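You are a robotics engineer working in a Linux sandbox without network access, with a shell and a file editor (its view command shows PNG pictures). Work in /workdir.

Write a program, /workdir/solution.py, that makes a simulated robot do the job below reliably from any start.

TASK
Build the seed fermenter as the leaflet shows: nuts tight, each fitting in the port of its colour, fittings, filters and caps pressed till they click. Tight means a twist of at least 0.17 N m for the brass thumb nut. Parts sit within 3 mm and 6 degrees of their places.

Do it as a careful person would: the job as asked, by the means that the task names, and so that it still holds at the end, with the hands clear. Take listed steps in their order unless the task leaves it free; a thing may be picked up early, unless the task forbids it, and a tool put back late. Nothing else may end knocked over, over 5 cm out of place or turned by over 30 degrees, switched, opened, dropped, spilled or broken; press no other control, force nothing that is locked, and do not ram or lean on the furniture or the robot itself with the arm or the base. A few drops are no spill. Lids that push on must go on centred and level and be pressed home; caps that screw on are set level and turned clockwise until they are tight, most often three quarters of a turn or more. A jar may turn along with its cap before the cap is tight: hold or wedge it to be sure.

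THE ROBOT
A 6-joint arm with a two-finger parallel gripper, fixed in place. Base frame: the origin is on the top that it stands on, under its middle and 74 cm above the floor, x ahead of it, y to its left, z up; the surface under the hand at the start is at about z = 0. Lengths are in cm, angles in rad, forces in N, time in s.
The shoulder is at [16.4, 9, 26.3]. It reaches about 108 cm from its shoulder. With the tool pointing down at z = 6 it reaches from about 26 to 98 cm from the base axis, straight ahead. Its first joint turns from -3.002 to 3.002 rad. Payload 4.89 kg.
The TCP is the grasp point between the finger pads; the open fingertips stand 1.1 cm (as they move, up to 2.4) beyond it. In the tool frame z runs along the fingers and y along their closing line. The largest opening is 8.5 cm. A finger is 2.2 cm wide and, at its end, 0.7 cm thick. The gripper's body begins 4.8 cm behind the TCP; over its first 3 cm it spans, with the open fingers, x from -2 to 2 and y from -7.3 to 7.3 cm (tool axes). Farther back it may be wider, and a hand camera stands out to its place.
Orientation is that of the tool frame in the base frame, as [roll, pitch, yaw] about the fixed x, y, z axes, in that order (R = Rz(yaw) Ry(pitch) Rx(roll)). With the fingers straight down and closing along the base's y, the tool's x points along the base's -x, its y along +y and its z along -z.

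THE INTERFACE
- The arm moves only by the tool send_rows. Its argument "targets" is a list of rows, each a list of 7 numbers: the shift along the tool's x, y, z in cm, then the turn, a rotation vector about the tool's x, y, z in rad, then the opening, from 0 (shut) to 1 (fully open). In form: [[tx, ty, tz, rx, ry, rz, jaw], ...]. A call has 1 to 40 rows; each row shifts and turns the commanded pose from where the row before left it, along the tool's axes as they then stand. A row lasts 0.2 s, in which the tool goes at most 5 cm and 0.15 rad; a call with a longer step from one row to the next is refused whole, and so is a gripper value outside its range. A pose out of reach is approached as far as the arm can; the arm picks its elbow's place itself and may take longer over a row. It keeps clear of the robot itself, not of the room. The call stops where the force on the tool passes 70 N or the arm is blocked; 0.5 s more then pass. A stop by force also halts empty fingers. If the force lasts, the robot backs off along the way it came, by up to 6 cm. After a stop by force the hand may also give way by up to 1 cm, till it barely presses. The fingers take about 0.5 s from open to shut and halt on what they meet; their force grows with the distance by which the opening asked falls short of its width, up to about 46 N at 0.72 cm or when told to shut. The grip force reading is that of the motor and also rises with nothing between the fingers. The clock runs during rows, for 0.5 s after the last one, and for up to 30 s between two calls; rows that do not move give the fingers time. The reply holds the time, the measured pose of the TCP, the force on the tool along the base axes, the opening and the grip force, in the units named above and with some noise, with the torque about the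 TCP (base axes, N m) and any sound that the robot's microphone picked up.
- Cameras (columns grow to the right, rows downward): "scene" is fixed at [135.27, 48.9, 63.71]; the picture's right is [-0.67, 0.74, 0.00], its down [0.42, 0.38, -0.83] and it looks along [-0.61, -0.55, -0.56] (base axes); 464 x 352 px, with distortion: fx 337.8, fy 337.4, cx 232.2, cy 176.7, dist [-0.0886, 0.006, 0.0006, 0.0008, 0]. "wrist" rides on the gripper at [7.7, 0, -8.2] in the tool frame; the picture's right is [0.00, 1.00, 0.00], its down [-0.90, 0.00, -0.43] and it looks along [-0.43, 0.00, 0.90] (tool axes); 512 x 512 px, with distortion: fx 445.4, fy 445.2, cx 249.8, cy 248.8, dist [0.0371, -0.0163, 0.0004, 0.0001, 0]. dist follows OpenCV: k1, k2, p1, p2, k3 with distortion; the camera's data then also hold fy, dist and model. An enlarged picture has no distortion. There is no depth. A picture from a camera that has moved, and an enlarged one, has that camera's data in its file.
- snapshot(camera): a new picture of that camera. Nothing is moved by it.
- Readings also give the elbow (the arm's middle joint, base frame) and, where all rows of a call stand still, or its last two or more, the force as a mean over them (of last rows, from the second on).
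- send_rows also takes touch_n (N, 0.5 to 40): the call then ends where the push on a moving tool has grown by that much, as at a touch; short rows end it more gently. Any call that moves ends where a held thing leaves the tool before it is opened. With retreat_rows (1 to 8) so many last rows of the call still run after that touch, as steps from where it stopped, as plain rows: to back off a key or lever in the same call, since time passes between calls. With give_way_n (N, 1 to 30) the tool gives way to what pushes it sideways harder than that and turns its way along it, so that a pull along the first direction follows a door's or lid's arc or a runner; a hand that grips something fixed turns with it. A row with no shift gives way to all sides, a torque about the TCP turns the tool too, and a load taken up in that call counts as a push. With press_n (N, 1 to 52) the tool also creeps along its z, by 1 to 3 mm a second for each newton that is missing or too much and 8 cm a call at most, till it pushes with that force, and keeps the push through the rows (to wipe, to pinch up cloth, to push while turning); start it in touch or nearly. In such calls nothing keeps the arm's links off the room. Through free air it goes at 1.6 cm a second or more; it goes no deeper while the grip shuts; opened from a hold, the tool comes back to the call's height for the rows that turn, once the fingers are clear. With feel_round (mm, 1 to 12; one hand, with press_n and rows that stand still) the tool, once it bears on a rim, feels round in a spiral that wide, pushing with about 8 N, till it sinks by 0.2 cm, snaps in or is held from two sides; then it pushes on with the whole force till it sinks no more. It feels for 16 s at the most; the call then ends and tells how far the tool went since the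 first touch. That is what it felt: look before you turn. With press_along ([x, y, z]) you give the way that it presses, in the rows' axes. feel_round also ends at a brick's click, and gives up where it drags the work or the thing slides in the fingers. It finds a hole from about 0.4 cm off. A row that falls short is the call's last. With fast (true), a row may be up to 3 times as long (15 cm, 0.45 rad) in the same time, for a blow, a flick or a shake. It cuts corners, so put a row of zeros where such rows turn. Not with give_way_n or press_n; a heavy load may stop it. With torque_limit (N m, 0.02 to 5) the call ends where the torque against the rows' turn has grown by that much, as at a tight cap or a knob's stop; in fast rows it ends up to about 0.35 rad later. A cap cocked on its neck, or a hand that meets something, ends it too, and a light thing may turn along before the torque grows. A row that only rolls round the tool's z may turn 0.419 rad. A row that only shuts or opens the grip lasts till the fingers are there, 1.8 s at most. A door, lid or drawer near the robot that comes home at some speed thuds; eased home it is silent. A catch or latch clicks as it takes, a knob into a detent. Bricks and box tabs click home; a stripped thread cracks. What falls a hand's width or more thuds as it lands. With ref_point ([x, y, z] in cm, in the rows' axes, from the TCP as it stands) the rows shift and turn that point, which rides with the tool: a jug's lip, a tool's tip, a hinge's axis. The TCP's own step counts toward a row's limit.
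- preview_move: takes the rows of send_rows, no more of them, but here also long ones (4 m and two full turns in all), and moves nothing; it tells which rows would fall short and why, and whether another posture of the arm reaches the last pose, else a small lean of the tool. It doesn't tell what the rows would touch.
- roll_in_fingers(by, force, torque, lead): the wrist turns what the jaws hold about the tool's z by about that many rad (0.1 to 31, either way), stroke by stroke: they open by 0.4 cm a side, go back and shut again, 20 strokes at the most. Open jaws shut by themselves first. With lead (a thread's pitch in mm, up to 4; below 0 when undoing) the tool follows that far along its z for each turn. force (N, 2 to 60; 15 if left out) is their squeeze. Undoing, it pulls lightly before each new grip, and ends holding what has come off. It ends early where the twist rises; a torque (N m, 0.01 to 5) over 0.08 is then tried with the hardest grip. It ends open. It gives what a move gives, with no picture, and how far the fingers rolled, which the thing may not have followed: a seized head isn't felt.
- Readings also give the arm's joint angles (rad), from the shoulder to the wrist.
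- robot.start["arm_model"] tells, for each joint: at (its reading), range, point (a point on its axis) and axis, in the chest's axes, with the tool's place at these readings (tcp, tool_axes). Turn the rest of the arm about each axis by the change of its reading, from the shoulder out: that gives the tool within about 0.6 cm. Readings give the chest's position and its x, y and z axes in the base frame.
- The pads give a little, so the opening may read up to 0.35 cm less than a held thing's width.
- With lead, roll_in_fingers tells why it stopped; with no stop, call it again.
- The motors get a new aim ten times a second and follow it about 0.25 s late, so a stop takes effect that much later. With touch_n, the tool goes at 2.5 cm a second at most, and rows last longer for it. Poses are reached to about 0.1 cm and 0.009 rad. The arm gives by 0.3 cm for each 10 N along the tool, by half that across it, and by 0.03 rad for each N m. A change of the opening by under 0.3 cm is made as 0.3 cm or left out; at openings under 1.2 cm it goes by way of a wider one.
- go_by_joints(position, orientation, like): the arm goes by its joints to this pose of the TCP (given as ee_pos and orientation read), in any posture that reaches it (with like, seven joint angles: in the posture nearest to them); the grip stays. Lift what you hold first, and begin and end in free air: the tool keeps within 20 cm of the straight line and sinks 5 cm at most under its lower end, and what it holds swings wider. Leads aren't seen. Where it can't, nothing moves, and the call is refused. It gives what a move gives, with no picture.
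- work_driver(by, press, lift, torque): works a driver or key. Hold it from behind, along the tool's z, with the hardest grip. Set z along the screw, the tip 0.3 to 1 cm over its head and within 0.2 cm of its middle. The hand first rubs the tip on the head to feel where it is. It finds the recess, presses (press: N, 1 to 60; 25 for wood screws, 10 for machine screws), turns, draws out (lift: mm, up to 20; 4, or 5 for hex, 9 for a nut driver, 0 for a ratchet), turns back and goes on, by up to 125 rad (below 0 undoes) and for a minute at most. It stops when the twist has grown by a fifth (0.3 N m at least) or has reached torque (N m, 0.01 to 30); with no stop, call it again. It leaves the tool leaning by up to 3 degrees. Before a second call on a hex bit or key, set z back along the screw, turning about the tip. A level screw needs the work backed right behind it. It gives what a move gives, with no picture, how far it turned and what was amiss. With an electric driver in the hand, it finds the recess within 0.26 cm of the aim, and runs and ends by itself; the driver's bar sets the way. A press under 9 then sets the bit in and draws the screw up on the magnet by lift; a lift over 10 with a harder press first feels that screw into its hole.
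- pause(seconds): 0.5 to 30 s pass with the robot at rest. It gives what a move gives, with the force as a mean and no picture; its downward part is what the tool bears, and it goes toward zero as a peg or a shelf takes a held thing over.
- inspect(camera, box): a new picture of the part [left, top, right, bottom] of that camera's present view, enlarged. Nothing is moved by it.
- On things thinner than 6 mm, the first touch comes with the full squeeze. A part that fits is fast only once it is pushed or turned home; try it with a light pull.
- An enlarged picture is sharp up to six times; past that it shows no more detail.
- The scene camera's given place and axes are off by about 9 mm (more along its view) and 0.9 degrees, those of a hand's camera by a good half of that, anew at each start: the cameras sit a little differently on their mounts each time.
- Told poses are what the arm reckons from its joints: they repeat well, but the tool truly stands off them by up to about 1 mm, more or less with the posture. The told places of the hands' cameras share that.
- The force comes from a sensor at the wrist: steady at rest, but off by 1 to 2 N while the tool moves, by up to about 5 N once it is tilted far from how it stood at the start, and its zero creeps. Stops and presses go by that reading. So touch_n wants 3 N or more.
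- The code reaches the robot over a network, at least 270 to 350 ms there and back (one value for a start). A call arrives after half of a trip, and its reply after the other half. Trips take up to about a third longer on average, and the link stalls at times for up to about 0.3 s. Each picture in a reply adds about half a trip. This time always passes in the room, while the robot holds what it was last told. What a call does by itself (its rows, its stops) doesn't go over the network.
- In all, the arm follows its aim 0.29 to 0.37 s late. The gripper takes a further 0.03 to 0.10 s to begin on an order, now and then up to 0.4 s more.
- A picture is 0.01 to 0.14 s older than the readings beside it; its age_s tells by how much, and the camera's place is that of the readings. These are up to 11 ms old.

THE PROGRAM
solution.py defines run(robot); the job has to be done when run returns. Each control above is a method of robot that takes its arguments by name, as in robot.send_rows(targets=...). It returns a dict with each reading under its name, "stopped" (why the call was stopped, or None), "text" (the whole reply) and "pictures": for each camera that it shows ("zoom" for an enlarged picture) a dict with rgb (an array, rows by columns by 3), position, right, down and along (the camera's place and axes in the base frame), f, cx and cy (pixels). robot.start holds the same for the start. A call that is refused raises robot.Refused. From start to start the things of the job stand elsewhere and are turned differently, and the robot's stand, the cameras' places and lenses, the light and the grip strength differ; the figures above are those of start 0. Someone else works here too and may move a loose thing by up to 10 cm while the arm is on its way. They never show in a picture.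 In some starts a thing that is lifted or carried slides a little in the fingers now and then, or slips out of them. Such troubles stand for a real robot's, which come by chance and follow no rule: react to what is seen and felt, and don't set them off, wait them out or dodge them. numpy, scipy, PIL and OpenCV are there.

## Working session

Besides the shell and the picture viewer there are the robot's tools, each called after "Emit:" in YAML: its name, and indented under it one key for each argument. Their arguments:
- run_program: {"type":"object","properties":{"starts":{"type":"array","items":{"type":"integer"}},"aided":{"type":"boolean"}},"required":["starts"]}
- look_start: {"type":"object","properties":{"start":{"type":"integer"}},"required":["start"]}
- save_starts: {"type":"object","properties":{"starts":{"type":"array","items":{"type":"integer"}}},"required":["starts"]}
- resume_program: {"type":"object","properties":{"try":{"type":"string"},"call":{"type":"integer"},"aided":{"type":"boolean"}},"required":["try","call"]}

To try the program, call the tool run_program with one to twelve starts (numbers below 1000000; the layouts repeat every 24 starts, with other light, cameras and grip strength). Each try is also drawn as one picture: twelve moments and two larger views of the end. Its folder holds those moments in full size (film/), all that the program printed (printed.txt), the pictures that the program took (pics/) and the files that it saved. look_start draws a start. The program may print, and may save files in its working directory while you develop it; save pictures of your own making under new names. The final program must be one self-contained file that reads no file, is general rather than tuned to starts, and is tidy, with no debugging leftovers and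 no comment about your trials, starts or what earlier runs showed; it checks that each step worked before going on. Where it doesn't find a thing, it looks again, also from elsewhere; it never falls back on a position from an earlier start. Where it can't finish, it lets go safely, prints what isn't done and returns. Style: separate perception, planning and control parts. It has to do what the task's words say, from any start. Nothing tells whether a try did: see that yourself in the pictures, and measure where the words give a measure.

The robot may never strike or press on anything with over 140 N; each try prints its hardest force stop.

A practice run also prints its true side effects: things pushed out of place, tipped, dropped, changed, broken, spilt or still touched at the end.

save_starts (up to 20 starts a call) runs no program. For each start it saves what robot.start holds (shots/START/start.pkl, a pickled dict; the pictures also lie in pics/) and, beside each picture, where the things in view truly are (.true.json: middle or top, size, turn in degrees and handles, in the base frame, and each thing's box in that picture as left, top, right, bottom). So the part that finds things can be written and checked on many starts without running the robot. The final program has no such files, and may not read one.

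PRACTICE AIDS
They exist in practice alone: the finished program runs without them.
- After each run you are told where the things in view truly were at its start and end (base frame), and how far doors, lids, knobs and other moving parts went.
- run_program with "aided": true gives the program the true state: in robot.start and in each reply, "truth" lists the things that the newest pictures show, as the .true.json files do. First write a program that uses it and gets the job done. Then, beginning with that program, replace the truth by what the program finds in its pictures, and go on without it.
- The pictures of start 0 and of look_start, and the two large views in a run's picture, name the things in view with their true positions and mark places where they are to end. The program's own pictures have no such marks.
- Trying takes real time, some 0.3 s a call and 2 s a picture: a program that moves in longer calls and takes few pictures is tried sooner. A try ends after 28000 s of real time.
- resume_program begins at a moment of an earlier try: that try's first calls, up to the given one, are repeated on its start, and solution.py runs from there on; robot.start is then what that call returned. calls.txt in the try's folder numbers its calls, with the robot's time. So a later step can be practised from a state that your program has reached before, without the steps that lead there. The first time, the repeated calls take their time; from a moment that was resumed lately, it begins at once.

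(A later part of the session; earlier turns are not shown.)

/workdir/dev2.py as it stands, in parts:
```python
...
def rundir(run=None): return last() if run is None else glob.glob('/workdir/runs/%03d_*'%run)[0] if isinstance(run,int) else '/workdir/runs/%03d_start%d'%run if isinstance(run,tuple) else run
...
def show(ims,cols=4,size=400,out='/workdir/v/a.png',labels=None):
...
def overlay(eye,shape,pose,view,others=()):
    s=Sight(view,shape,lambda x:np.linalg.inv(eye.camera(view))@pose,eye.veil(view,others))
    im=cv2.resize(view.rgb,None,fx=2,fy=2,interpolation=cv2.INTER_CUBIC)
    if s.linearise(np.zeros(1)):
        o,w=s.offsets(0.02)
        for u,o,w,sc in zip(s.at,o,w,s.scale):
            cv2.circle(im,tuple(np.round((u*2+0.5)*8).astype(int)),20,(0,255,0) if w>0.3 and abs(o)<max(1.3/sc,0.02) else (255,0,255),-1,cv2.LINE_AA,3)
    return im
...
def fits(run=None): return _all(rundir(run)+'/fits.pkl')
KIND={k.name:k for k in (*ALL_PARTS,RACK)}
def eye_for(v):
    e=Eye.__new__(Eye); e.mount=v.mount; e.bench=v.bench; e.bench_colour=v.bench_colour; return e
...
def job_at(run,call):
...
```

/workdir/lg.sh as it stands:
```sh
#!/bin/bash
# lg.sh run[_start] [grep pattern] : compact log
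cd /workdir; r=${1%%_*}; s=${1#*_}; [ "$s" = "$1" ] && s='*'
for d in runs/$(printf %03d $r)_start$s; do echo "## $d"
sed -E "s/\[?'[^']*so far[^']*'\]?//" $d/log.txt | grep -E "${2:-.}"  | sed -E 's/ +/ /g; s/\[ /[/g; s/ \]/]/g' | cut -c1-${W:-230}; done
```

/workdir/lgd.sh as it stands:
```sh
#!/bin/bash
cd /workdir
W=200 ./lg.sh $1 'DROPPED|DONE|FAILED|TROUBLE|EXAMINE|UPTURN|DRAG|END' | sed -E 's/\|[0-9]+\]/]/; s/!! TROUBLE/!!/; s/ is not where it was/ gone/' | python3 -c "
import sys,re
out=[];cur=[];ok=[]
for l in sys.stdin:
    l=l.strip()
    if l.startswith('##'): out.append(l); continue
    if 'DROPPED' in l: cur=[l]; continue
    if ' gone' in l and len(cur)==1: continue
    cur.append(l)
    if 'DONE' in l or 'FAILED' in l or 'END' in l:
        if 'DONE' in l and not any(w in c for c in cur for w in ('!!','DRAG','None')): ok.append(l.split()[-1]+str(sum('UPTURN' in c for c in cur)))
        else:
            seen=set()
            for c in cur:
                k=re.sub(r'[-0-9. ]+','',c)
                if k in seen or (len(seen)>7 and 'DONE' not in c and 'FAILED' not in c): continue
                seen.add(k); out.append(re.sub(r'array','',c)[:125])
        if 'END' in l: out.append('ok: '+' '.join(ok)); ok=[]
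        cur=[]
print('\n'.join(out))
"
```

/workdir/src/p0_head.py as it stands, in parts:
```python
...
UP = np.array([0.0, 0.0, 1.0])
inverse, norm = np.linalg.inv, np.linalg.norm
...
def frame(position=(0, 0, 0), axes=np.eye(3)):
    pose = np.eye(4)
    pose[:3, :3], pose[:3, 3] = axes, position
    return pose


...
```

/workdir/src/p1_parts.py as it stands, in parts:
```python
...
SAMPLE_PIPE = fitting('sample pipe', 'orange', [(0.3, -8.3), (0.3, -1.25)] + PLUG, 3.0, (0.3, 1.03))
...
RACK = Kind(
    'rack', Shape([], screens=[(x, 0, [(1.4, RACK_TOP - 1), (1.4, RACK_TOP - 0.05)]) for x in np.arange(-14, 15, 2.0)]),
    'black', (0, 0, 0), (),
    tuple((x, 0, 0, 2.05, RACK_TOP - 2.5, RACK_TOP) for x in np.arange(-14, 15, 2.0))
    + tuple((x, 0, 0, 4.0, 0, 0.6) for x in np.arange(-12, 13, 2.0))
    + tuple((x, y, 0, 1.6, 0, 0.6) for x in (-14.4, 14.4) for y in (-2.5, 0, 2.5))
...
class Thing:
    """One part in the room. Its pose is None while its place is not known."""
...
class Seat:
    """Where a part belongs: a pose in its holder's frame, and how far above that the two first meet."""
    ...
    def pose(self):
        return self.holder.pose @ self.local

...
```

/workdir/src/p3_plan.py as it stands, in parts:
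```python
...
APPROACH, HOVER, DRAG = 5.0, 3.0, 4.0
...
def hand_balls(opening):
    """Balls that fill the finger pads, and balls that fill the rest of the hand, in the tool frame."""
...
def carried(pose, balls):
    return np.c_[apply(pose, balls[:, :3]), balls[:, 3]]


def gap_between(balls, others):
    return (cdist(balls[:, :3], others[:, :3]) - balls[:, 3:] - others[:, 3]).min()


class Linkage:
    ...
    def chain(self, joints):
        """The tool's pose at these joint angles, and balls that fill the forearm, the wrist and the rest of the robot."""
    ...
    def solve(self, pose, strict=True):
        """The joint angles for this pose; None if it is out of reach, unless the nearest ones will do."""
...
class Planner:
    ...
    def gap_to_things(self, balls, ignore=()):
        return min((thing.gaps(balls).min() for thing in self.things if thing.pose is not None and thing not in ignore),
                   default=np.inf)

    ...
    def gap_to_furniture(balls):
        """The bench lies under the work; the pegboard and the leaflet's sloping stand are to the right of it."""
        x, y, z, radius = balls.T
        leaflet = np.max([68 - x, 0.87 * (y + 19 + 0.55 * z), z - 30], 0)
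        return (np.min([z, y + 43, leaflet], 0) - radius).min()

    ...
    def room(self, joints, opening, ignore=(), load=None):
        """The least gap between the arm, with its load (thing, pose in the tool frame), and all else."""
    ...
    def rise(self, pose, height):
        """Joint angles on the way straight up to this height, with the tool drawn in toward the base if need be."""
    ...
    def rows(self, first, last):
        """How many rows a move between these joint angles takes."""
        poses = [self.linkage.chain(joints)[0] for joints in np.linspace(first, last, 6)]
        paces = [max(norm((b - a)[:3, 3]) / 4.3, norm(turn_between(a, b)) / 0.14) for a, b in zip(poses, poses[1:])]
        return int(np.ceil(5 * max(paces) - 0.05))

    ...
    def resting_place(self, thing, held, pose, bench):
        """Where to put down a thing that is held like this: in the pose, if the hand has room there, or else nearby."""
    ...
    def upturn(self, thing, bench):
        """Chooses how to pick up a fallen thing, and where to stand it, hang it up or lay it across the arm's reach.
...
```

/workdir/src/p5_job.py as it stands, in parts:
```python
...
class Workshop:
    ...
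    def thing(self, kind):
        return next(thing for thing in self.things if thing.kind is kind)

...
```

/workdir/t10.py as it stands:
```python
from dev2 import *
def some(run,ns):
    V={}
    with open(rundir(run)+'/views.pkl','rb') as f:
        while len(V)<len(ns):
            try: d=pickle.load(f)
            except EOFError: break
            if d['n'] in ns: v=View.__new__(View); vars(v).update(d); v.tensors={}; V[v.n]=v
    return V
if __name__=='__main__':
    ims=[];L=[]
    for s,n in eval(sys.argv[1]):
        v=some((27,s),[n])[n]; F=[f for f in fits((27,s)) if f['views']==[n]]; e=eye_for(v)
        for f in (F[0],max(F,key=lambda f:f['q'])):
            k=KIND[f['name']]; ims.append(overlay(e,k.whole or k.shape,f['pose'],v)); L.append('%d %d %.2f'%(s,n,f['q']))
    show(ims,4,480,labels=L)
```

```bash
cd /workdir; W=200 ./lg.sh 35_0 | awk -F'[][|]' '($2>=155 && $2<=170) || ($2>=781 && $2<=890)' | grep -v -E 'send_rows' | cut -c1-170 | head -90; echo; W=200 ./lg.sh 35_1 | awk -F'[][|]' '($2>=878 && $2<=945)' | grep -v -E 'send_rows|attitudes' | cut -c1-170 | head -50
```

```text
[155|773] DROPPED impeller [96.2 6.8 18.1] 4/14
[156|774] !! TROUBLE the impeller is not where it was
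[162|909] attitudes 162 [110.9 4.1 1.4] [111. 4.1 1.3] lean 0 low 0.12 ev 77 125s
[164|1091] attitudes 164 [111.1 4.1 1.2] [111.1 4.1 1.2] lean 1 low -0.00 ev 87 167s
[166|1251] attitudes 166 [111.1 4.1 1.2] [111.1 4.1 1.2] lean 0 low 0.00 ev 73 142s
[166|1252] EXAMINE impeller None q 0.85 [('teal impeller', [110.9, 4.5, 1.2], 0)]
[169|1357] attitudes 169 [110.7 4. 1.7] [110.8 4. 1.5] lean 1 low 0.30 ev 73 86s
[781|3922] attitudes 781 [60.6 -11.3 0.8] [60.5 -11.9 0.8] lean 92 low -0.12 ev 10 24s
[781|3923] EXAMINE sample pipe [60.5 -11.8 0.8] lean 87 low -0.38 q 0.70 [('orange sample pipe', [61.0, -7.5, 0.7], 86)]
[781|3923] UPTURN sample pipe (0, 0, '[88.6 -10.3 1.2] lean 87 low -0.05')
[784|3931] fit sample pipe [784] q 0.74 d [0.015 0.027 -0.006 -0.336 0.045 -0.762] at [60.799 -9.827 0.709 -85.337 12.305 -4.724]
[787|3934] fit sample pipe [787] q 0.68 d [0.047 0.046 0.109 0.037 -0.006 -0.216] at [60.846 -9.782 0.818 -85.327 12.632 -4.94]
[787|3935] fit sample pipe [784, 787] q 0.62 d [-0.008 -0.005 -0.005 -0.073 0.011 0.007] at [60.838 -9.786 0.813 -85.256 12.61 -4.932]
[790|3938] in hand sample pipe q 0.67>0.67 d [0. 0.01 0.02 0. 0.18 0.12]
[792|3945] in hand sample pipe q 0.68>0.68 d [0. 0.01 0.01 -0. 0.31 0.05]
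[802|3974] attitudes 802 [89.1 -10. 0.8] [88.3 -10.3 0.9] lean 59 low -4.83 ev 13 16s
[804|4009] attitudes 804 [88.8 -10.1 0.7] [88.4 -10.3 0.6] lean 86 low -0.65 ev 20 29s
[806|4043] attitudes 806 [89. -10. 0.8] [88.5 -10.3 0.8] lean 87 low -0.32 ev 33 28s
[806|4045] EXAMINE sample pipe [88.5 -10.2 0.9] lean 87 low -0.33 q 0.58 [('orange sample pipe', [92.1, -7.9, 0.7], 86)]
[806|4049] UPTURN sample pipe (-35, 52, '[52.3 -21.3 11.1] lean 0 low 0.80')
[809|4055] fit sample pipe [809] q 0.83 d [0.128 0.09 -0.036 -0.171 0.297 -0.169] at [90.402 -9.122 0.718 -42.865 74.844 5.499]
[812|4058] fit sample pipe [812] q 0.75 d [-0.007 -0.003 0.06 -0.026 0.045 0.036] at [90.395 -9.125 0.778 -42.887 74.773 5.535]
[812|4058] fit sample pipe [809, 812] q 0.75 d [-0.058 -0.033 0.008 -0.075 0.13 -0.035] at [90.337 -9.159 0.786 -42.767 74.668 5.5]
[815|4063] in hand sample pipe q 0.57>0.63 d [0.02 -0.01 0.03 0.02 -0.16 0.01]
[816|4066] !! TROUBLE the sample pipe is not where it was
[822|4093] attitudes 822 [91.4 -8.6 0.8] [90.9 -9. 0.7] lean 91 low -0.16 ev 22 20s
[824|4128] attitudes 824 [91.3 -8.7 0.8] [90.8 -9. 0.8] lean 90 low -0.04 ev 18 30s
[826|4151] attitudes 826 [91.3 -8.7 0.8] [91. -8.9 0.7] lean 90 low -0.18 ev 31 18s
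[826|4152] EXAMINE sample pipe [90.8 -9. 0.8] lean 90 low -0.04 q 0.54 [('orange sample pipe', [94.4, -6.8, 0.9], 90)]
[826|4153] UPTURN sample pipe (-20, 70, '[52.3 -21.3 11.1] lean 0 low 0.80')
[829|4159] fit sample pipe [829] q 0.79 d [0.053 0.031 -0.013 0.049 -0.091 -0.116] at [92.677 -7.97 0.773 -42.579 79.369 1.322]
[832|4162] fit sample pipe [832] q 0.75 d [0.05 0.036 -0.015 -0.026 0.048 0.061] at [92.727 -7.935 0.758 -42.638 79.275 1.383]
[832|4162] fit sample pipe [829, 832] q 0.76 d [-0.031 -0.02 0.011 0.006 -0.011 -0.034] at [92.696 -7.955 0.769 -42.596 79.312 1.349]
[835|4165] in hand sample pipe q 0.77>0.77 d [-0. -0. 0.02 0.1 -0.03 0.29]
[835|4176] !! TROUBLE there is no clear way
[838|4183] in hand sample pipe q 0.81>0.81 d [-0.01 0. 0.01 0.01 -0.03 0.02]
[842|4190] UPTURN sample pipe (-20, 70, '[52.3 -21.3 11.1] lean 0 low 0.80')
[845|4193] fit sample pipe [845] q 0.30 d [0.31 -0.302 -0.001 0.01 -0.018 2.046] at [93.019 -8.239 0.734 -45.592 77.536 3.454]
[845|4193] !! TROUBLE the sample pipe is not where it was
[851|4218] attitudes 851 [91.7 -9. 0.8] [91.2 -9.4 0.7] lean 89 low -0.13 ev 13 19s
[853|4248] attitudes 853 [91.6 -9.1 0.7] [91.2 -9.8 1.] lean 60 low -4.60 ev 19 25s
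[855|4283] attitudes 855 [91.6 -9.1 0.8] [91.2 -9.3 0.8] lean 86 low -0.52 ev 12 30s
[855|4285] EXAMINE sample pipe None q 0.51 [('orange sample pipe', [94.8, -7.2, 0.7], 86)]
[858|4329] attitudes 858 [91.6 -9.1 0.8] [91.2 -9.4 0.7] lean 86 low -0.52 ev 17 35s
[860|4371] attitudes 860 [91.6 -9.1 0.8] [91.2 -9.3 0.8] lean 87 low -0.27 ev 13 36s
[862|4399] attitudes 862 [91.6 -9.1 0.8] [91.3 -9.3 0.8] lean 86 low -0.46 ev 14 22s
[862|4400] EXAMINE sample pipe [91.2 -9.3 0.9] lean 86 low -0.39 q 0.52 [('orange sample pipe', [94.8, -7.2, 0.7], 86)]
[862|4401] UPTURN sample pipe (-20, 66, '[52.3 -21.3 11.1] lean 0 low 0.80')
[865|4408] fit sample pipe [865] q 0.81 d [0.048 0.029 -0.009 -0.011 0.02 -0.178] at [93.009 -8.349 0.72 -39.423 76.865 0.409]
[868|4411] fit sample pipe [868] q 0.84 d [0.019 0.029 0.012 -0.036 0.069 0.03] at [93.028 -8.319 0.732 -39.427 76.775 0.438]
[868|4411] fit sample pipe [865, 868] q 0.83 d [0.002 -0.006 -0.004 -0.019 0.037 -0.017] at [93.031 -8.325 0.728 -39.386 76.75 0.422]
[871|4416] in hand sample pipe q 0.77>0.77 d [0.02 0.01 0.05 0.09 0.22 0.25]
[871|4428] !! TROUBLE there is no clear way
[874|4436] in hand sample pipe q 0.77>0.77 d [-0. -0.01 0. 0.05 -0.05 0.14]
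[878|4444] UPTURN sample pipe (-20, 66, '[52.3 -21.3 11.1] lean 0 low 0.80')
[881|4447] fit sample pipe [881] q 0.83 d [0.001 -0.019 -0.013 -0.014 0.027 -0.145] at [93.076 -8.346 0.73 -38.831 76.928 0.194]
[884|4451] fit sample pipe [884] q 0.81 d [-0.018 0.026 -0.003 0.067 -0.132 0.055] at [93.058 -8.32 0.727 -38.972 77.022 0.249]
[884|4451] fit sample pipe [881, 884] q 0.81 d [0.043 0.008 -0.027 -0.014 0.028 -0.018] at [93.102 -8.312 0.7 -38.933 77.006 0.231]
[887|4455] in hand sample pipe q 0.76>0.76 d [0.01 0. 0.03 0.05 -0.31 0.15]
[887|4464] !! TROUBLE there is no clear way
[887|4464] FAILED sample pipe there is no clear way [('orange sample pipe', [94.9, -7.3, 3.1], 87)]
[890|4472] in hand sample pipe q 0.83>0.83 d [-0. -0. 0. 0.07 -0.24 0.2]

[878|7899] EXAMINE acidity probe [51.6 -37. 0.7] lean 88 low -0.21 q 0.79 [('red acidity probe', [34.7, -19.5, 7.1], 0)]
[878|7901] UPTURN acidity probe (-30, -30, '[88.8 -5.4 0.8] lean 88 low -0.09')
[881|7910] fit acidity probe [881] q 0.88 d [0.051 -0.024 0.025 -0.051 -0.165 -0.071] at [49.753 -36.468 0.68 -25.973 -84.048 -14.13]
[884|7913] fit acidity probe [884] q 0.93 d [-0.08 0.008 0.082 0.149 0.485 0.073] at [49.673 -36.46 0.762 -26.015 -84.566 -14.057]
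[884|7913] fit acidity probe [881, 884] q 0.90 d [-0.013 0.008 0.003 -0.012 -0.038 0.03] at [49.66 -36.452 0.765 -25.959 -84.541 -14.027]
[887|7917] in hand acidity probe q 0.81>0.81 d [0.01 0.02 0.01 0. -0.06 0.01]
[889|7927] in hand acidity probe q 0.78>0.78 d [-0. 0.01 -0. -0. 0.02 -0.]
[903|7977] EXAMINE acidity probe [88.8 -5.3 0.7] lean 88 low -0.23 q 0.79 [('red acidity probe', [34.7, -19.5, 7.1], 0)]
[903|7980] UPTURN acidity probe (0, 0, '[84. 0.5 0.9] lean 88 low -0.09')
[906|7989] fit acidity probe [906] q 0.86 d [-0.006 -0.048 -0.005 -0.032 0.019 0.028] at [89.744 -3.697 0.668 -75.816 44.158 -13.075]
[909|7993] fit acidity probe [909] q 0.86 d [0.017 0.028 0.082 0.169 -0.098 0.02] at [89.761 -3.669 0.75 -76.001 44.229 -13.055]
[909|7993] fit acidity probe [906, 909] q 0.86 d [0.001 0.001 0.001 0.045 -0.026 0.] at [89.762 -3.668 0.751 -76.046 44.255 -13.055]
[912|7998] in hand acidity probe q 0.78>0.78 d [-0. 0.01 -0.02 -0. 0.2 -0.05]
[914|8008] in hand acidity probe q 0.78>0.78 d [-0. 0.01 0. 0. -0.08 0.15]
[928|8062] EXAMINE acidity probe [84.1 0.5 0.7] lean 88 low -0.26 q 0.75 [('red acidity probe', [34.7, -19.5, 7.1], 0)]
[928|8062] !! TROUBLE the acidity probe does not stay upright
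[930|8068] UPTURN acidity probe (-45, 43, '[34.6 -19.3 11.] lean 0 low 0.96')
[933|8071] fit acidity probe [933] q 0.92 d [0.06 -0.227 -0.021 -0.152 0.001 0.088] at [84.129 -1.658 0.643 87.706 -0.543 -15.872]
[936|8074] fit acidity probe [936] q 0.33 d [0.319 0.063 -0.023 0.517 -0.024 -5.926] at [84.448 -1.595 0.619 86.668 -9.539 -21.792]
[936|8074] !! TROUBLE the acidity probe is not where it was
```

```bash
cd /workdir; ls runs/035_start0/ck* runs/035_start1/ck* runs/035_start3/ck* | tr '\n' ' ' | sed 's/runs\///g' | cut -c1-1500; cat > a_.py <<'E'
from dev2 import *
from t10 import some
j=job_at((35,0),sorted(int(f[-8:-4]) for f in glob.glob(rundir((35,0))+'/ck*'))[2])
for t in j.shop.things:
    if t.pose is not None and t.pose[0,3]>100: print(t.kind.name,t.pose[:3,3])
ims=[];L=[]
V=some((35,0),[162,166]); ims+=[V[162].rgb,V[166].rgb]; L+=['0 162','0 166']
V=some((35,1),[933,936]); F=fits((35,1))
for n in (933,936):
    f=[f for f in F if f['views']==[n]][0]; k=KIND[f['name']]
    ims.append(overlay(eye_for(V[n]),k.whole,f['start'],V[n])); L.append('1 %d'%n)
show(ims,4,450,labels=L)
E
python3 a_.py;  W=200 ./lg.sh 35_1 | awk -F'[][|]' '($2>=930 && $2<=990)' | grep -v -E 'attitudes' | cut -c1-200 | head -40
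```

```text
035_start0/ck0057.pkl 035_start0/ck0101.pkl 035_start0/ck0145.pkl 035_start0/ck0196.pkl 035_start0/ck0236.pkl 035_start0/ck0280.pkl 035_start0/ck0348.pkl 035_start0/ck0388.pkl 035_start0/ck0430.pkl 035_start0/ck0483.pkl 035_start0/ck0525.pkl 035_start0/ck0639.pkl 035_start0/ck0692.pkl 035_start0/ck0759.pkl 035_start0/ck0895.pkl 035_start0/ck0990.pkl 035_start1/ck0062.pkl 035_start1/ck0235.pkl 035_start1/ck0295.pkl 035_start1/ck0339.pkl 035_start1/ck0379.pkl 035_start1/ck0490.pkl 035_start1/ck0730.pkl 035_start1/ck0792.pkl 035_start1/ck0987.pkl 035_start1/ck1038.pkl 035_start1/ck1091.pkl 035_start1/ck1188.pkl 035_start1/ck1239.pkl 035_start1/ck1357.pkl 035_start1/ck1406.pkl 035_start3/ck0066.pkl 035_start3/ck0110.pkl 035_start3/ck0170.pkl 035_start3/ck0211.pkl 035_start3/ck0252.pkl 035_start3/ck0292.pkl 035_start3/ck0336.pkl 035_start3/ck0413.pkl 035_start3/ck0451.pkl 035_start3/ck0518.pkl 035_start3/ck0580.pkl 035_start3/ck0635.pkl 035_start3/ck0707.pkl 035_start3/ck0757.pkl 035_start3/ck0807.pkl 035_start3/ck0859.pkl 035_start3/ck0928.pkl 035_start3/ck0977.pkl 035_start3/ck1028.pkl 
seal ring [110.969  -2.373  -0.053]
[930|8067] send_rows 4 [-1.27 -0.03 -4.84] {} -> z 23.71 F [0.2, 1.0, -1.5] T [-0.24, 0.08, 0.0] o 8.53 g 0.1 
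[930|8068] UPTURN acidity probe (-45, 43, '[34.6 -19.3 11.] lean 0 low 0.96')
[931|8069] send_rows 2 [0. 0. 0.] {} -> z 23.69 F [0.38, 1.13, -1.59] T [-0.27, 0.12, -0.01] o 2.92 g 0.1 
[932|8070] send_rows 6 [-1.06 -1.86 18.4] {} -> z 7.50 F [0.5, -0.6, -0.6] T [-0.07, 0.12, -0.05] o 2.92 g 0.0 
[933|8071] fit acidity probe [933] q 0.92 d [0.06 -0.227 -0.021 -0.152 0.001 0.088] at [84.129 -1.658 0.643 87.706 -0.543 -15.872]
[934|8072] send_rows 4 [1.77 0.08 2.09] {'touch_n': 12} -> z 4.80 F [0.0, -0.8, -0.1] T [-0.02, 0.06, 0.02] o 2.92 g 0.1 
[935|8073] send_rows 6 [1.65 0.05 1.63] {'touch_n': 6} -> z 2.43 F [0.3, -0.3, 0.0] T [-0.03, 0.09, -0.02] o 2.92 g 0.1 
[936|8074] fit acidity probe [936] q 0.33 d [0.319 0.063 -0.023 0.517 -0.024 -5.926] at [84.448 -1.595 0.619 86.668 -9.539 -21.792]
[936|8074] !! TROUBLE the acidity probe is not where it was
[937|8075] send_rows 2 [0. 0. 0.] {} -> z 2.43 F [0.36, -0.32, 0.03] T [-0.04, 0.09, -0.02] o 3.73 g 0.0 
[938|8076] send_rows 4 [-3.55 -0.01 -3.52] {} -> z 7.42 F [0.3, -0.9, -0.5] T [-0.05, 0.08, -0.05] o 3.73 g 0.1 
[939|8077] send_rows 2 [0. 0. 0.] {} -> z 7.43 F [0.27, -0.76, -0.7] T [-0.08, 0.06, -0.04] o 8.53 g 0.1 
[940|8079] send_rows 14 [-1.88 -7.95 -22.82] {} -> z 35.41 F [0.3, 1.4, -1.4] T [-0.23, 0.13, 0.05] o 8.53 g 0.1 
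[943|8096] send_rows 14 [2.45 -11.83 13.46] {} -> z 19.00 F [-0.4, 2.5, -0.3] T [-0.34, -0.01, 0.03] o 8.53 g 0.2 
[945|8113] send_rows 30 [-0.58 9.65 0.34] {} -> z 18.78 F [0.4, 0.8, -0.4] T [-0.17, 0.11, 0.02] o 8.53 g 0.1 
[946|8124] EXAMINE acidity probe [84.1 0.5 0.8] lean 87 low -0.29 q 0.76 [('red acidity probe', [34.7, -19.5, 7.1], 0)]
[946|8125] UPTURN acidity probe (-45, 42, '[34.6 -19.3 11.] lean 0 low 0.96')
[947|8130] send_rows 2 [0. 0. 0.] {} -> z 18.79 F [0.34, 0.57, -0.41] T [-0.12, 0.09, 0.02] o 2.85 g 0.1 
[948|8131] send_rows 5 [-3.43 -1.61 14.04] {} -> z 7.52 F [0.1, -0.1, -0.5] T [-0.1, 0.09, -0.02] o 2.85 g 0.1 
[949|8132] fit acidity probe [949] q 0.91 d [0.014 -0.167 -0.021 -0.242 0.002 0.121] at [84.097 -1.613 0.646 87.604 -0.521 -15.876]
[950|8134] send_rows 4 [1.8 0.09 2.1] {'touch_n': 12} -> z 4.74 F [0.6, -0.8, 0.0] T [0.0, 0.11, -0.05] o 2.85 g 0.0 
[951|8135] send_rows 6 [1.61 -0.02 1.58] {'touch_n': 6} -> z 2.47 F [0.3, -0.4, -0.1] T [-0.04, 0.09, -0.03] o 2.85 g 0.0 
[952|8135] fit acidity probe [952] q 0.35 d [0.417 -0.091 -0.022 0.717 -0.023 -3.88] at [84.514 -1.704 0.625 86.653 -6.396 -19.751]
[952|8135] !! TROUBLE the acidity probe is not where it was
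[953|8136] send_rows 2 [0. 0. 0.] {} -> z 2.48 F [0.16, -0.68, -0.29] T [-0.01, 0.09, -0.05] o 3.65 g 0.1 
[954|8137] send_rows 4 [-3.56 -0.04 -3.52] {} -> z 7.47 F [0.2, -0.6, -0.5] T [-0.06, 0.09, -0.04] o 3.65 g 0.1 
[955|8138] send_rows 2 [0. 0. 0.] {} -> z 7.50 F [0.02, -0.8, -0.84] T [-0.09, 0.05, 0.01] o 8.53 g 0.0 
[956|8140] send_rows 14 [-1.86 -8.05 -22.74] {} -> z 35.32 F [0.0, 1.4, -0.7] T [-0.21, 0.07, 0.06] o 8.53 g 0.0 
[959|8161] send_rows 14 [2.52 -11.84 13.4] {} -> z 19.02 F [-0.6, 2.7, -0.7] T [-0.37, -0.04, 0.03] o 8.53 g 0.0 
[961|8183] send_rows 30 [-0.47 9.69 0.57] {} -> z 18.63 F [0.0, 1.1, -0.2] T [-0.2, 0.05, 0.03] o 8.53 g 0.1 
[962|8197] EXAMINE acidity probe [84.1 0.5 0.8] lean 88 low -0.24 q 0.76 [('red acidity probe', [34.7, -19.5, 7.1], 0)]
[962|8198] UPTURN acidity probe (-45, 43, '[34.6 -19.3 11.] lean 0 low 0.96')
[963|8202] send_rows 2 [0. 0. 0.] {} -> z 18.62 F [-0.06, 1.09, 0.01] T [-0.16, 0.03, 0.03] o 2.95 g 0.0 
[964|8204] send_rows 5 [-3.64 -1.68 13.91] {} -> z 7.57 F [0.0, -0.6, 0.2] T [0.0, 0.08, -0.01] o 2.95 g 0.1 
[965|8204] fit acidity probe [965] q 0.91 d [0.01 -0.218 -0.019 0.018 -0. 0.044] at [84.093 -1.664 0.66 87.67 -0.557 5.047]
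[966|8206] send_rows 4 [1.85 0.03 2.12] {'touch_n': 12} -> z 4.69 F [0.0, -0.3, 0.5] T [-0.01, 0.06, 0.01] o 2.92 g 0.0 
[967|8207] send_rows 6 [1.52 -0.04 1.57] {'touch_n': 6} -> z 2.58 F [-0.7, -0.6, 0.3] T [0.02, -0.01, 0.06] o 2.92 g 0.0 
[968|8208] fit acidity probe [968] q 0.26 d [0.395 -0.327 -0.023 0.457 -0.016 -4.535] at [84.488 -1.991 0.637 86.896 -7.448 0.517]
[968|8208] !! TROUBLE the acidity probe is not where it was
[969|8209] send_rows 2 [0. 0. 0.] {} -> z 2.60 F [-0.19, -0.52, 0.06] T [0.0, 0.04, 0.01] o 3.73 g 0.1 
```

View /workdir/v/a.png

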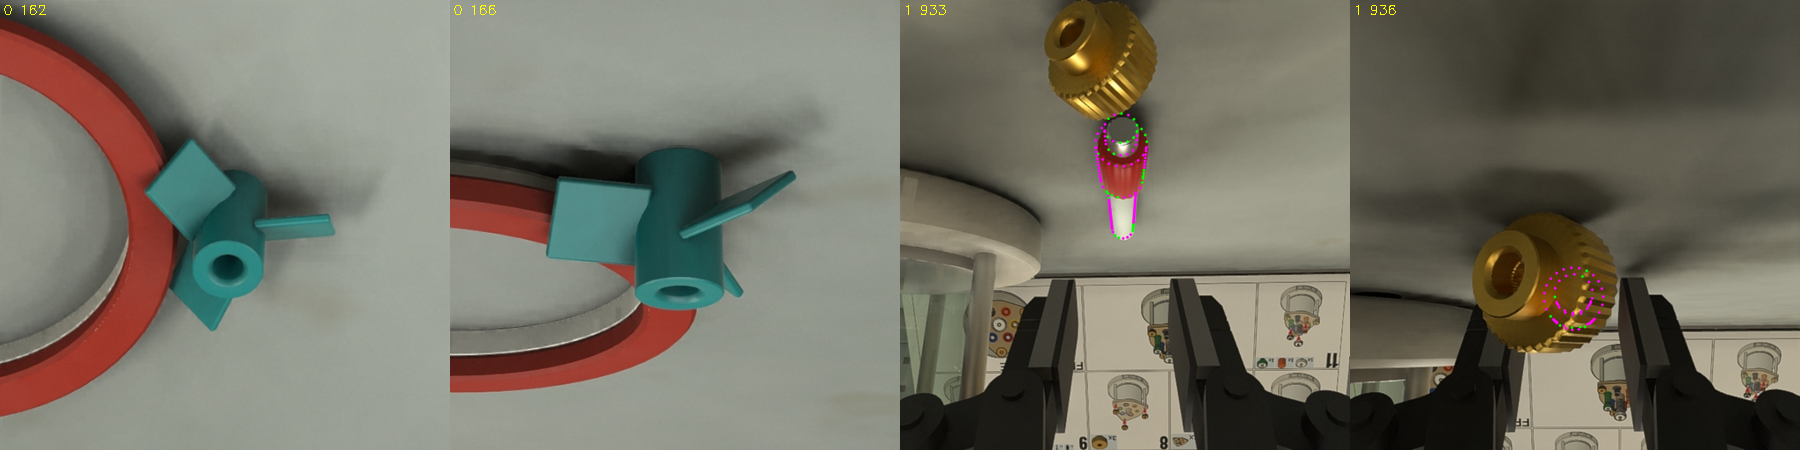

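```bash
cd /workdir; W=200 ./lg.sh 35_1 | awk -F'[][|]' '($2>=490 && $2<=795)' | grep -E 'EXAMINE|UPTURN|DRAG|TROUBLE|DONE|gauge|CHECK|grasp|DROP' | cut -c1-260; grep 'EXAMINE thumb' runs/035_start1/log.txt | cut -c1-420
```

```text
[490|6271] gauge thumb nut 0.52 lean 0.1 q [0.25 0.82 0.81 0.8 0.8] 
[490|6271] DONE thumb nut
[490|6271] == CHECKPOINT 8 set_nut thumb nut real 6271s t 2354.2
[490|6271] grasp thumb nut yaw -125 tilt 0 0.9s
[500|6284] DROPPED thumb nut [50.6 3.8 19.2] 5/11
[501|6284] !! TROUBLE the thumb nut is not where it was
[512|6353] EXAMINE thumb nut [73.4 13.2 0.7] lean 177 low -0.21 q 0.64 [('brass thumb nut', [52.8, -2.3, 0.9], 0), ('brass thumb nut', [53.4, -8.5, 0.9], 0), ('brass thumb nut', [46.8, 5.5, 0.9], 0)]
[512|6356] UPTURN thumb nut (55, -22, '[89. -5.2 1.2] lean 100 low -0.09')
[537|6430] EXAMINE thumb nut [88.6 -6. 1.1] lean 86 low -0.14 q 0.64 [('brass thumb nut', [52.8, -2.3, 0.9], 0), ('brass thumb nut', [53.4, -8.5, 0.9], 0), ('brass thumb nut', [46.8, 5.5, 0.9], 0)]
[537|6431] UPTURN thumb nut (-20, 57, '[84. 0. 0.9] lean 9 low -0.09')
[563|6529] EXAMINE thumb nut [85.3 4.9 0.7] lean 177 low -0.22 q 0.67 [('brass thumb nut', [52.8, -2.3, 0.9], 0), ('brass thumb nut', [53.4, -8.5, 0.9], 0), ('brass thumb nut', [46.8, 5.5, 0.9], 0)]
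[563|6535] UPTURN thumb nut (55, -27, '[84. 0.2 1.2] lean 100 low -0.09')
[589|6651] EXAMINE thumb nut [83.7 1.4 1.1] lean 87 low -0.08 q 0.68 [('brass thumb nut', [52.8, -2.3, 0.9], 0), ('brass thumb nut', [53.4, -8.5, 0.9], 0), ('brass thumb nut', [46.8, 5.5, 0.9], 0)]
[589|6653] UPTURN thumb nut (-10, 59, '[84. 0.1 0.9] lean 17 low -0.09')
[615|6757] EXAMINE thumb nut [81. -0.4 1.1] lean 88 low -0.07 q 0.73 [('brass thumb nut', [52.8, -2.3, 0.9], 0), ('brass thumb nut', [53.4, -8.5, 0.9], 0), ('brass thumb nut', [46.8, 5.5, 0.9], 0)]
[615|6760] UPTURN thumb nut (40, 40, '[78.8 5.1 1.1] lean 88 low -0.09')
[618|6771] !! TROUBLE the thumb nut is not where it was
[631|6861] EXAMINE thumb nut None q 0.85 [('brass thumb nut', [52.8, -2.3, 0.9], 0), ('brass thumb nut', [53.4, -8.5, 0.9], 0), ('brass thumb nut', [46.8, 5.5, 0.9], 0)]
[635|6898] EXAMINE thumb nut [81. -0.4 1.1] lean 89 low -0.11 q 0.75 [('brass thumb nut', [52.8, -2.3, 0.9], 0), ('brass thumb nut', [53.4, -8.5, 0.9], 0), ('brass thumb nut', [46.8, 5.5, 0.9], 0)]
[635|6901] UPTURN thumb nut (40, 40, '[83.9 5.2 1.1] lean 89 low -0.09')
[638|6911] !! TROUBLE the thumb nut is not where it was
[651|7006] EXAMINE thumb nut None q 0.43 [('brass thumb nut', [52.8, -2.3, 0.9], 0), ('brass thumb nut', [53.4, -8.5, 0.9], 0), ('brass thumb nut', [46.8, 5.5, 0.9], 0)]
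[655|7044] EXAMINE thumb nut [81. -0.4 1.1] lean 89 low -0.07 q 0.73 [('brass thumb nut', [52.8, -2.3, 0.9], 0), ('brass thumb nut', [53.4, -8.5, 0.9], 0), ('brass thumb nut', [46.8, 5.5, 0.9], 0)]
[655|7048] UPTURN thumb nut (-40, -40, '[83.9 5.2 1.1] lean 89 low -0.09')
[683|7196] EXAMINE thumb nut [64.2 5.3 0.9] lean 53 low -0.17 q 0.58 [('brass thumb nut', [52.8, -2.3, 0.9], 0), ('brass thumb nut', [53.4, -8.5, 0.9], 0), ('brass thumb nut', [46.8, 5.5, 0.9], 0)]
[683|7200] UPTURN thumb nut (20, -16, '[59. 0.1 0.9] lean 17 low -0.09')
[711|7320] EXAMINE thumb nut [59. 0.4 0.8] lean 0 low -0.09 q 0.80 [('brass thumb nut', [52.8, -2.3, 0.9], 0), ('brass thumb nut', [53.4, -8.5, 0.9], 0), ('brass thumb nut', [46.8, 5.5, 0.9], 0)]
[711|7320] grasp thumb nut yaw -165 tilt 0 275.9s
[730|7353] gauge thumb nut 0.54 lean 0.2 q [0.32 0.32 0.79 0.78 0.78] 
[730|7353] DONE thumb nut
[730|7353] == CHECKPOINT 20 click_in blanking bung real 7353s t 3111.6
[730|7356] grasp blanking bung yaw 175 tilt 0 2.9s
[741|7372] DROPPED blanking bung [56.5 -19.4 19.9] 2/16
[742|7373] !! TROUBLE the blanking bung is not where it was
[761|7481] EXAMINE blanking bung [56.6 -19.4 10.3] lean 0 low 7.86 q 0.83 [('black blanking bung', [56.7, -19.5, 9.8], 0)]
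[761|7482] grasp blanking bung yaw -130 tilt 0 1.0s
[792|7574] gauge blanking bung 0.01 lean 0.5 q [0.76 0.81 0.82 0.8 0.51 0.42] 
[792|7574] DONE blanking bung
[792|7574] == CHECKPOINT 21 click_in acidity probe real 7574s t 3261.2
[792|7575] grasp acidity probe yaw -140 tilt 0 0.5s
[360|5911]   EXAMINE thumb nut [53.5 -8.3  0.8] lean 0 low -0.09 q 0.79 [('brass thumb nut', [52.8, -2.3, 0.9], 0), ('brass thumb nut', [53.4, -8.5, 0.9], 0), ('brass thumb nut', [46.8, 5.5, 0.9], 0)]
[398|6001]   EXAMINE thumb nut [53.4 -2.   1.1] lean 88 low -0.09 q 0.67 [('brass thumb nut', [52.8, -2.3, 0.9], 0), ('brass thumb nut', [53.4, -8.5, 0.9], 0), ('brass thumb nut', [46.8, 5.5, 0.9], 0)]
[420|6070]   EXAMINE thumb nut [54.8 -3.7  1.1] lean 88 low -0.09 q 0.65 [('brass thumb nut', [52.8, -2.3, 0.9], 0), ('brass thumb nut', [53.4, -8.5, 0.9], 0), ('brass thumb nut', [46.8, 5.5, 0.9], 0)]
[445|6154]   EXAMINE thumb nut [88.6 -5.4  1.1] lean 88 low -0.10 q 0.68 [('brass thumb nut', [52.8, -2.3, 0.9], 0), ('brass thumb nut', [53.4, -8.5, 0.9], 0), ('brass thumb nut', [46.8, 5.5, 0.9], 0)]
[471|6242]   EXAMINE thumb nut [83.6  0.5  0.8] lean 0 low -0.09 q 0.78 [('brass thumb nut', [52.8, -2.3, 0.9], 0), ('brass thumb nut', [53.4, -8.5, 0.9], 0), ('brass thumb nut', [46.8, 5.5, 0.9], 0)]
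[512|6353]   EXAMINE thumb nut [73.4 13.2  0.7] lean 177 low -0.21 q 0.64 [('brass thumb nut', [52.8, -2.3, 0.9], 0), ('brass thumb nut', [53.4, -8.5, 0.9], 0), ('brass thumb nut', [46.8, 5.5, 0.9], 0)]
[537|6430]   EXAMINE thumb nut [88.6 -6.   1.1] lean 86 low -0.14 q 0.64 [('brass thumb nut', [52.8, -2.3, 0.9], 0), ('brass thumb nut', [53.4, -8.5, 0.9], 0), ('brass thumb nut', [46.8, 5.5, 0.9], 0)]
[563|6529]   EXAMINE thumb nut [85.3  4.9  0.7] lean 177 low -0.22 q 0.67 [('brass thumb nut', [52.8, -2.3, 0.9], 0), ('brass thumb nut', [53.4, -8.5, 0.9], 0), ('brass thumb nut', [46.8, 5.5, 0.9], 0)]
[589|6651]   EXAMINE thumb nut [83.7  1.4  1.1] lean 87 low -0.08 q 0.68 [('brass thumb nut', [52.8, -2.3, 0.9], 0), ('brass thumb nut', [53.4, -8.5, 0.9], 0), ('brass thumb nut', [46.8, 5.5, 0.9], 0)]
[615|6757]   EXAMINE thumb nut [81.  -0.4  1.1] lean 88 low -0.07 q 0.73 [('brass thumb nut', [52.8, -2.3, 0.9], 0), ('brass thumb nut', [53.4, -8.5, 0.9], 0), ('brass thumb nut', [46.8, 5.5, 0.9], 0)]
[631|6861]   EXAMINE thumb nut None q 0.85 [('brass thumb nut', [52.8, -2.3, 0.9], 0), ('brass thumb nut', [53.4, -8.5, 0.9], 0), ('brass thumb nut', [46.8, 5.5, 0.9], 0)]
[635|6898]   EXAMINE thumb nut [81.  -0.4  1.1] lean 89 low -0.11 q 0.75 [('brass thumb nut', [52.8, -2.3, 0.9], 0), ('brass thumb nut', [53.4, -8.5, 0.9], 0), ('brass thumb nut', [46.8, 5.5, 0.9], 0)]
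[651|7006]   EXAMINE thumb nut None q 0.43 [('brass thumb nut', [52.8, -2.3, 0.9], 0), ('brass thumb nut', [53.4, -8.5, 0.9], 0), ('brass thumb nut', [46.8, 5.5, 0.9], 0)]
[655|7044]   EXAMINE thumb nut [81.  -0.4  1.1] lean 89 low -0.07 q 0.73 [('brass thumb nut', [52.8, -2.3, 0.9], 0), ('brass thumb nut', [53.4, -8.5, 0.9], 0), ('brass thumb nut', [46.8, 5.5, 0.9], 0)]
[683|7196]   EXAMINE thumb nut [64.2  5.3  0.9] lean 53 low -0.17 q 0.58 [('brass thumb nut', [52.8, -2.3, 0.9], 0), ('brass thumb nut', [53.4, -8.5, 0.9], 0), ('brass thumb nut', [46.8, 5.5, 0.9], 0)]
[711|7320]   EXAMINE thumb nut [59.   0.4  0.8] lean 0 low -0.09 q 0.80 [('brass thumb nut', [52.8, -2.3, 0.9], 0), ('brass thumb nut', [53.4, -8.5, 0.9], 0), ('brass thumb nut', [46.8, 5.5, 0.9], 0)]
```

```bash
cd /workdir; cat > a_.py <<'E'
from dev2 import *
from t10 import some
j=job_at((35,0),759); P=j.planner; sh=j.shop
F=fits((35,0)); f=[f for f in F if f['views']==[865,868]][0]
t=sh.thing(SAMPLE_PIPE); t.pose=f['pose']
V=some((35,0),[871]); v=V[871]
f0=[f for f in F if f['views']==[871]][0]
held=inverse(v.tool)@f0['pose']; start=v.tool
g,pose=P.upturn(t,j.eye.bench)
t.pose=f0['pose']
pose=P.resting_place(t,held,pose,j.eye.bench)
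slot=Seat(Thing(RACK,pose),np.eye(4),-t.kind.bottom)
goal=slot.pose@frame((slot.entry+HOVER)*UP)@inverse(held)
load=(t,held)
a,b=P.linkage.solve(start),P.linkage.solve(goal)
print(start,goal,a,b,P.room(a,1.7,load=load),P.room(b,1.7,load=load))
def parts(joints):
    pose, forearm, wrist, trunk = P.linkage.chain(joints)
    pads, hand = (carried(pose, balls) for balls in hand_balls(1.7))
    L=carried(pose@held,t.kind.skin); hand=np.vstack([hand,L]); balls=np.vstack([forearm,wrist,hand])
    return np.r_[pose[:3,3],P.gap_to_things(np.vstack([balls,pads]),(t,)),P.gap_to_furniture(balls),gap_between(np.vstack([wrist,hand]),trunk)-1.5,gap_between(hand,forearm)-3.1].round(1)
for h in (30,40,50):
    corners=[a,*P.rise(start,h),*P.rise(goal,h)[::-1],b]
    path=[q for x,y in zip(corners,corners[1:]) for q in np.linspace(x,y,2*P.rows(x,y)+1)[1:]]
    R=np.array([parts(q) for q in path]); k=R[:,3:].min(1).argmin(); print(h,k,len(path),R[k],path[k])
E
python3 a_.py; for s in 7 8 9; do ./lgd.sh 35_$s | cut -c1-150; done
```

```text
[[-0.84  -0.451  0.301 90.902]
 [-0.424  0.893  0.152 -9.44 ]
 [-0.337 -0.001 -0.941  5.053]
 [ 0.     0.     0.     1.   ]] [[ -0.388  -0.26   -0.884  54.075]
 [ -0.103   0.966  -0.239 -20.862]
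 [  0.916  -0.002  -0.401  22.907]
 [  0.      0.      0.      1.   ]] [-0.338  1.02   1.182  2.446  1.325 -0.776] [-0.403  0.755  1.234  0.927  2.174 -0.304] 1.9286120352842657 0.3497093446267079
30 39 44 [ 54.1 -20.9  30.    5.1   9.1  25.5  -0.4] [-0.403  0.694  1.149  0.781  2.174 -0.304]
40 43 54 [ 54.1 -20.9  40.   10.9  10.9  23.9  -2. ] [-0.403  0.652  0.961  0.551  2.174 -0.304]
50 49 64 [ 54.1 -20.9  50.   20.8  10.9  19.2  -4.3] [-0.403  0.683  0.651  0.272  2.174 -0.304]
## runs/035_start7
[421] DROPPED thumb nut [65. 1.5 19.5] 6/11
[434] EXAMINE thumb nut [61.4 3.8 0.7] lean 174 low -0.23 q 0.62 [('brass thumb nut', [68.8, -7.3, 15.4], 0), ('brass thumb n
[434] UPTURN thumb nut None
[434] DRAG thumb nut (([60.779, 3.187, 4.082]), ([0.455, 0.455, -0.766]), ([-3.064, 2.571, 0.])) 5s
[453] UPTURN thumb nut (55, -26, '[94. -4.8 1.3] lean 100 low -0.06')
[479] EXAMINE thumb nut [94. -3.9 1.2] lean 89 low -0.03 q 0.62 [('brass thumb nut', [68.8, -7.3, 15.4], 0), ('brass thumb nu
[524] DONE thumb nut
[607] DROPPED blanking bung [65. -8.7 20.1] 6/11
[621] EXAMINE blanking bung [71.4 -9.7 0.8] lean 89 low -0.02 q 0.74 [('black blanking bung', [72.0, -9.2, 0.9], 90)]
[621] UPTURN blanking bung None
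[621] DRAG blanking bung (([72.906, -9.684, 3.789]), ([-0.829, 0. , -0.559]), ([-0.695, -3.939, 0.])) 11s
[716] UPTURN blanking bung (35, 35, '[94. -5. 0.8] lean 90 low -0.06')
[745] !! the blanking bung does not stay upright
[794] DONE blanking bung
[1138] DROPPED sample pipe [60.3 -12.6 30.7] 6/14
[1149] EXAMINE sample pipe None q 0.38 [('orange sample pipe', [62.3, -20.9, 0.9], 90)]
[1176] !! the sample pipe is not found
[1176] FAILED sample pipe the sample pipe is not found [('orange sample pipe', [62.3, -20.9, 0.9], 90)]
[1190] DROPPED condenser [51. -17. 23.6] 4/13
[1204] EXAMINE condenser None q 0.31 []
[1283] !! the condenser is not found
[1283] FAILED condenser the condenser is not found []
[1360] END real 7421s
ok: turbine0 sleeve0 impeller0 cap0 ring0 plate0 nut2 nut1 probe2 probe0 sensor2 sparger2 filter1
## runs/035_start8
[160] DROPPED impeller [97.8 14.6 13.7] 2/15
[171] EXAMINE impeller [98. 14.6 1.2] lean 0 low -0.04 q 0.83 [('teal impeller', [97.7, 14.7, 1.2], 0)]
[177] !! the impeller gone
[207] DONE impeller
[438] DROPPED thumb nut [45.5 -2. 15.5] 3/14
[450] EXAMINE thumb nut [41.1 1.2 0.8] lean 175 low -0.17 q 0.63 [('brass thumb nut', [71.2, -5.9, 15.4], 0), ('brass thumb n
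[450] UPTURN thumb nut (50, -25, '[89. -0.2 1.3] lean 100 low -0.04')
[455] !! the thumb nut gone
[482] UPTURN thumb nut None
[482] DRAG thumb nut (([40.467, 0.86 , 4.101]), ([-0.121, -0.07 , -0.99]), ([-0.695, -3.939, 0.])) 2s
[499] EXAMINE thumb nut [40.5 -1.4 0.7] lean 176 low -0.20 q 0.66 [('brass thumb nut', [71.2, -5.9, 15.4], 0), ('brass thumb 
[524] EXAMINE thumb nut [89. -6.4 1.2] lean 88 low -0.03 q 0.67 [('brass thumb nut', [71.2, -5.9, 15.4], 0), ('brass thumb nu
[568] DONE thumb nut
[621] DROPPED blanking bung [68.1 -9.3 19.9] 5/10
[635] EXAMINE blanking bung [60.6 -18. 1.5] lean 88 low 0.57 q 0.63 [('black blanking bung', [59.8, -18.1, 1.5], 90)]
[635] UPTURN blanking bung None
[635] DRAG blanking bung None 22s
[635] !! the blanking bung cannot be reached
[648] EXAMINE blanking bung None q 0.26 [('black blanking bung', [59.8, -18.1, 1.5], 90)]
[735] FAILED blanking bung the blanking bung cannot be reached [('black blanking bung', [59.8, -18.1, 1.5], 90)]
[749] DROPPED acidity probe [53.8 -15. 28.8] 6/15
[760] EXAMINE acidity probe [42.9 5.2 0.8] lean 87 low -0.25 q 0.66 [('red acidity probe', [41.8, 1.3, 0.8], 88)]
[760] UPTURN acidity probe (-35, 52, '[42.8 -16.9 11.1] lean 0 low 1.01')
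[765] !! the acidity probe gone
[825] FAILED acidity probe the acidity probe gone [('red acidity probe', [41.8, 1.3, 0.8], 88)]
[839] DROPPED oxygen probe [66. -10.8 26.9] 6/11
[850] EXAMINE oxygen probe [70.5 -10.2 0.8] lean 87 low -0.28 q 0.67 [('blue oxygen probe', [67.3, -13.0, 0.8], 88)]
[850] UPTURN oxygen probe None
[850] DRAG oxygen probe (([70.472, -10.365, 4.251]), ([-0.288, 0.288, -0.914]), ([4., 0., 0.])) 4s
[931] UPTURN oxygen probe (15, 15, '[89. -5.5 0.9] lean 88 low -0.04')
[956] !! the oxygen probe does not stay upright
[1021] DONE oxygen probe
[1287] DROPPED condenser [56.8 -15.5 23.2] 4/12
[1301] EXAMINE condenser None q 0.27 []
[1311] EXAMINE condenser [61.5 -43. 1.] lean 90 low -0.07 q 0.72 []
[1311] UPTURN condenser None
[1311] DRAG condenser None 5s
[1311] !! the condenser cannot be reached
[1363] FAILED condenser the condenser cannot be reached []
[1488] DROPPED inlet filter [53.7 6.2 26.4] 9/33
[1516] !! the inlet filter is not found
[1516] FAILED inlet filter the inlet filter is not found []
[1519] END real 8232s
ok: turbine0 sleeve0 cap0 ring0 plate0 nut2 nut0 sensor2 sparger2 pipe0 cap1
## runs/035_start9
[228] DROPPED spindle cap [104.1 6.3 18.2] 5/18
[256] !! the spindle cap is not found
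[256] FAILED spindle cap the spindle cap is not found [('purple spindle cap', [60.5, 100.5, -73.3], 0)]
[403] DROPPED thumb nut [63.2 1.4 19.5] 6/12
[420] EXAMINE thumb nut None q 0.36 [('brass thumb nut', [71.5, -6.6, 15.4], 0), ('brass thumb nut', [51.2, 1.4, 0.9], 0), ('
[488] !! the thumb nut is not found
[488] FAILED thumb nut the thumb nut is not found [('brass thumb nut', [71.5, -6.6, 15.4], 0), ('brass thumb nut', [51.2, 1.4
[648] DROPPED oxygen probe [60.1 -10.3 29.4] 5/10
[659] EXAMINE oxygen probe [64.7 -7.7 0.8] lean 89 low -0.08 q 0.71 [('blue oxygen probe', [60.7, -8.9, 0.8], 88)]
[659] UPTURN oxygen probe None
[659] DRAG oxygen probe (([64.199, -7.866, 4.182]), ([0.407, 0. , -0.914]), ([-3.759, 1.368, 0.])) 5s
[675] UPTURN oxygen probe (-10, -10, '[94. -9.5 0.8] lean 88 low -0.07')
[747] DONE oxygen probe
[812] DROPPED air sparger [50.3 -8.2 32.7] 13/23
[823] EXAMINE air sparger [58.2 -9.1 0.7] lean 90 low -0.11 q 0.60 [('green air sparger', [53.9, -8.8, 0.9], 90)]
[823] UPTURN air sparger (-20, 70, '[29.2 -7.4 11.6] lean 0 low 0.78')
[833] !! there is no clear way
[837] FAILED air sparger there is no clear way [('green air sparger', [53.7, -8.7, 42.6], 90)]
[1006] !! the sample cap gone
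[1033] !! the sample cap is not found
[1033] FAILED sample cap the sample cap is not found []
[1086] END real 5781s
ok: turbine0 sleeve1 impeller0 ring0 plate0 nut0 nut0 bung0 probe0 sensor0 pipe2 condenser0 filter0
```

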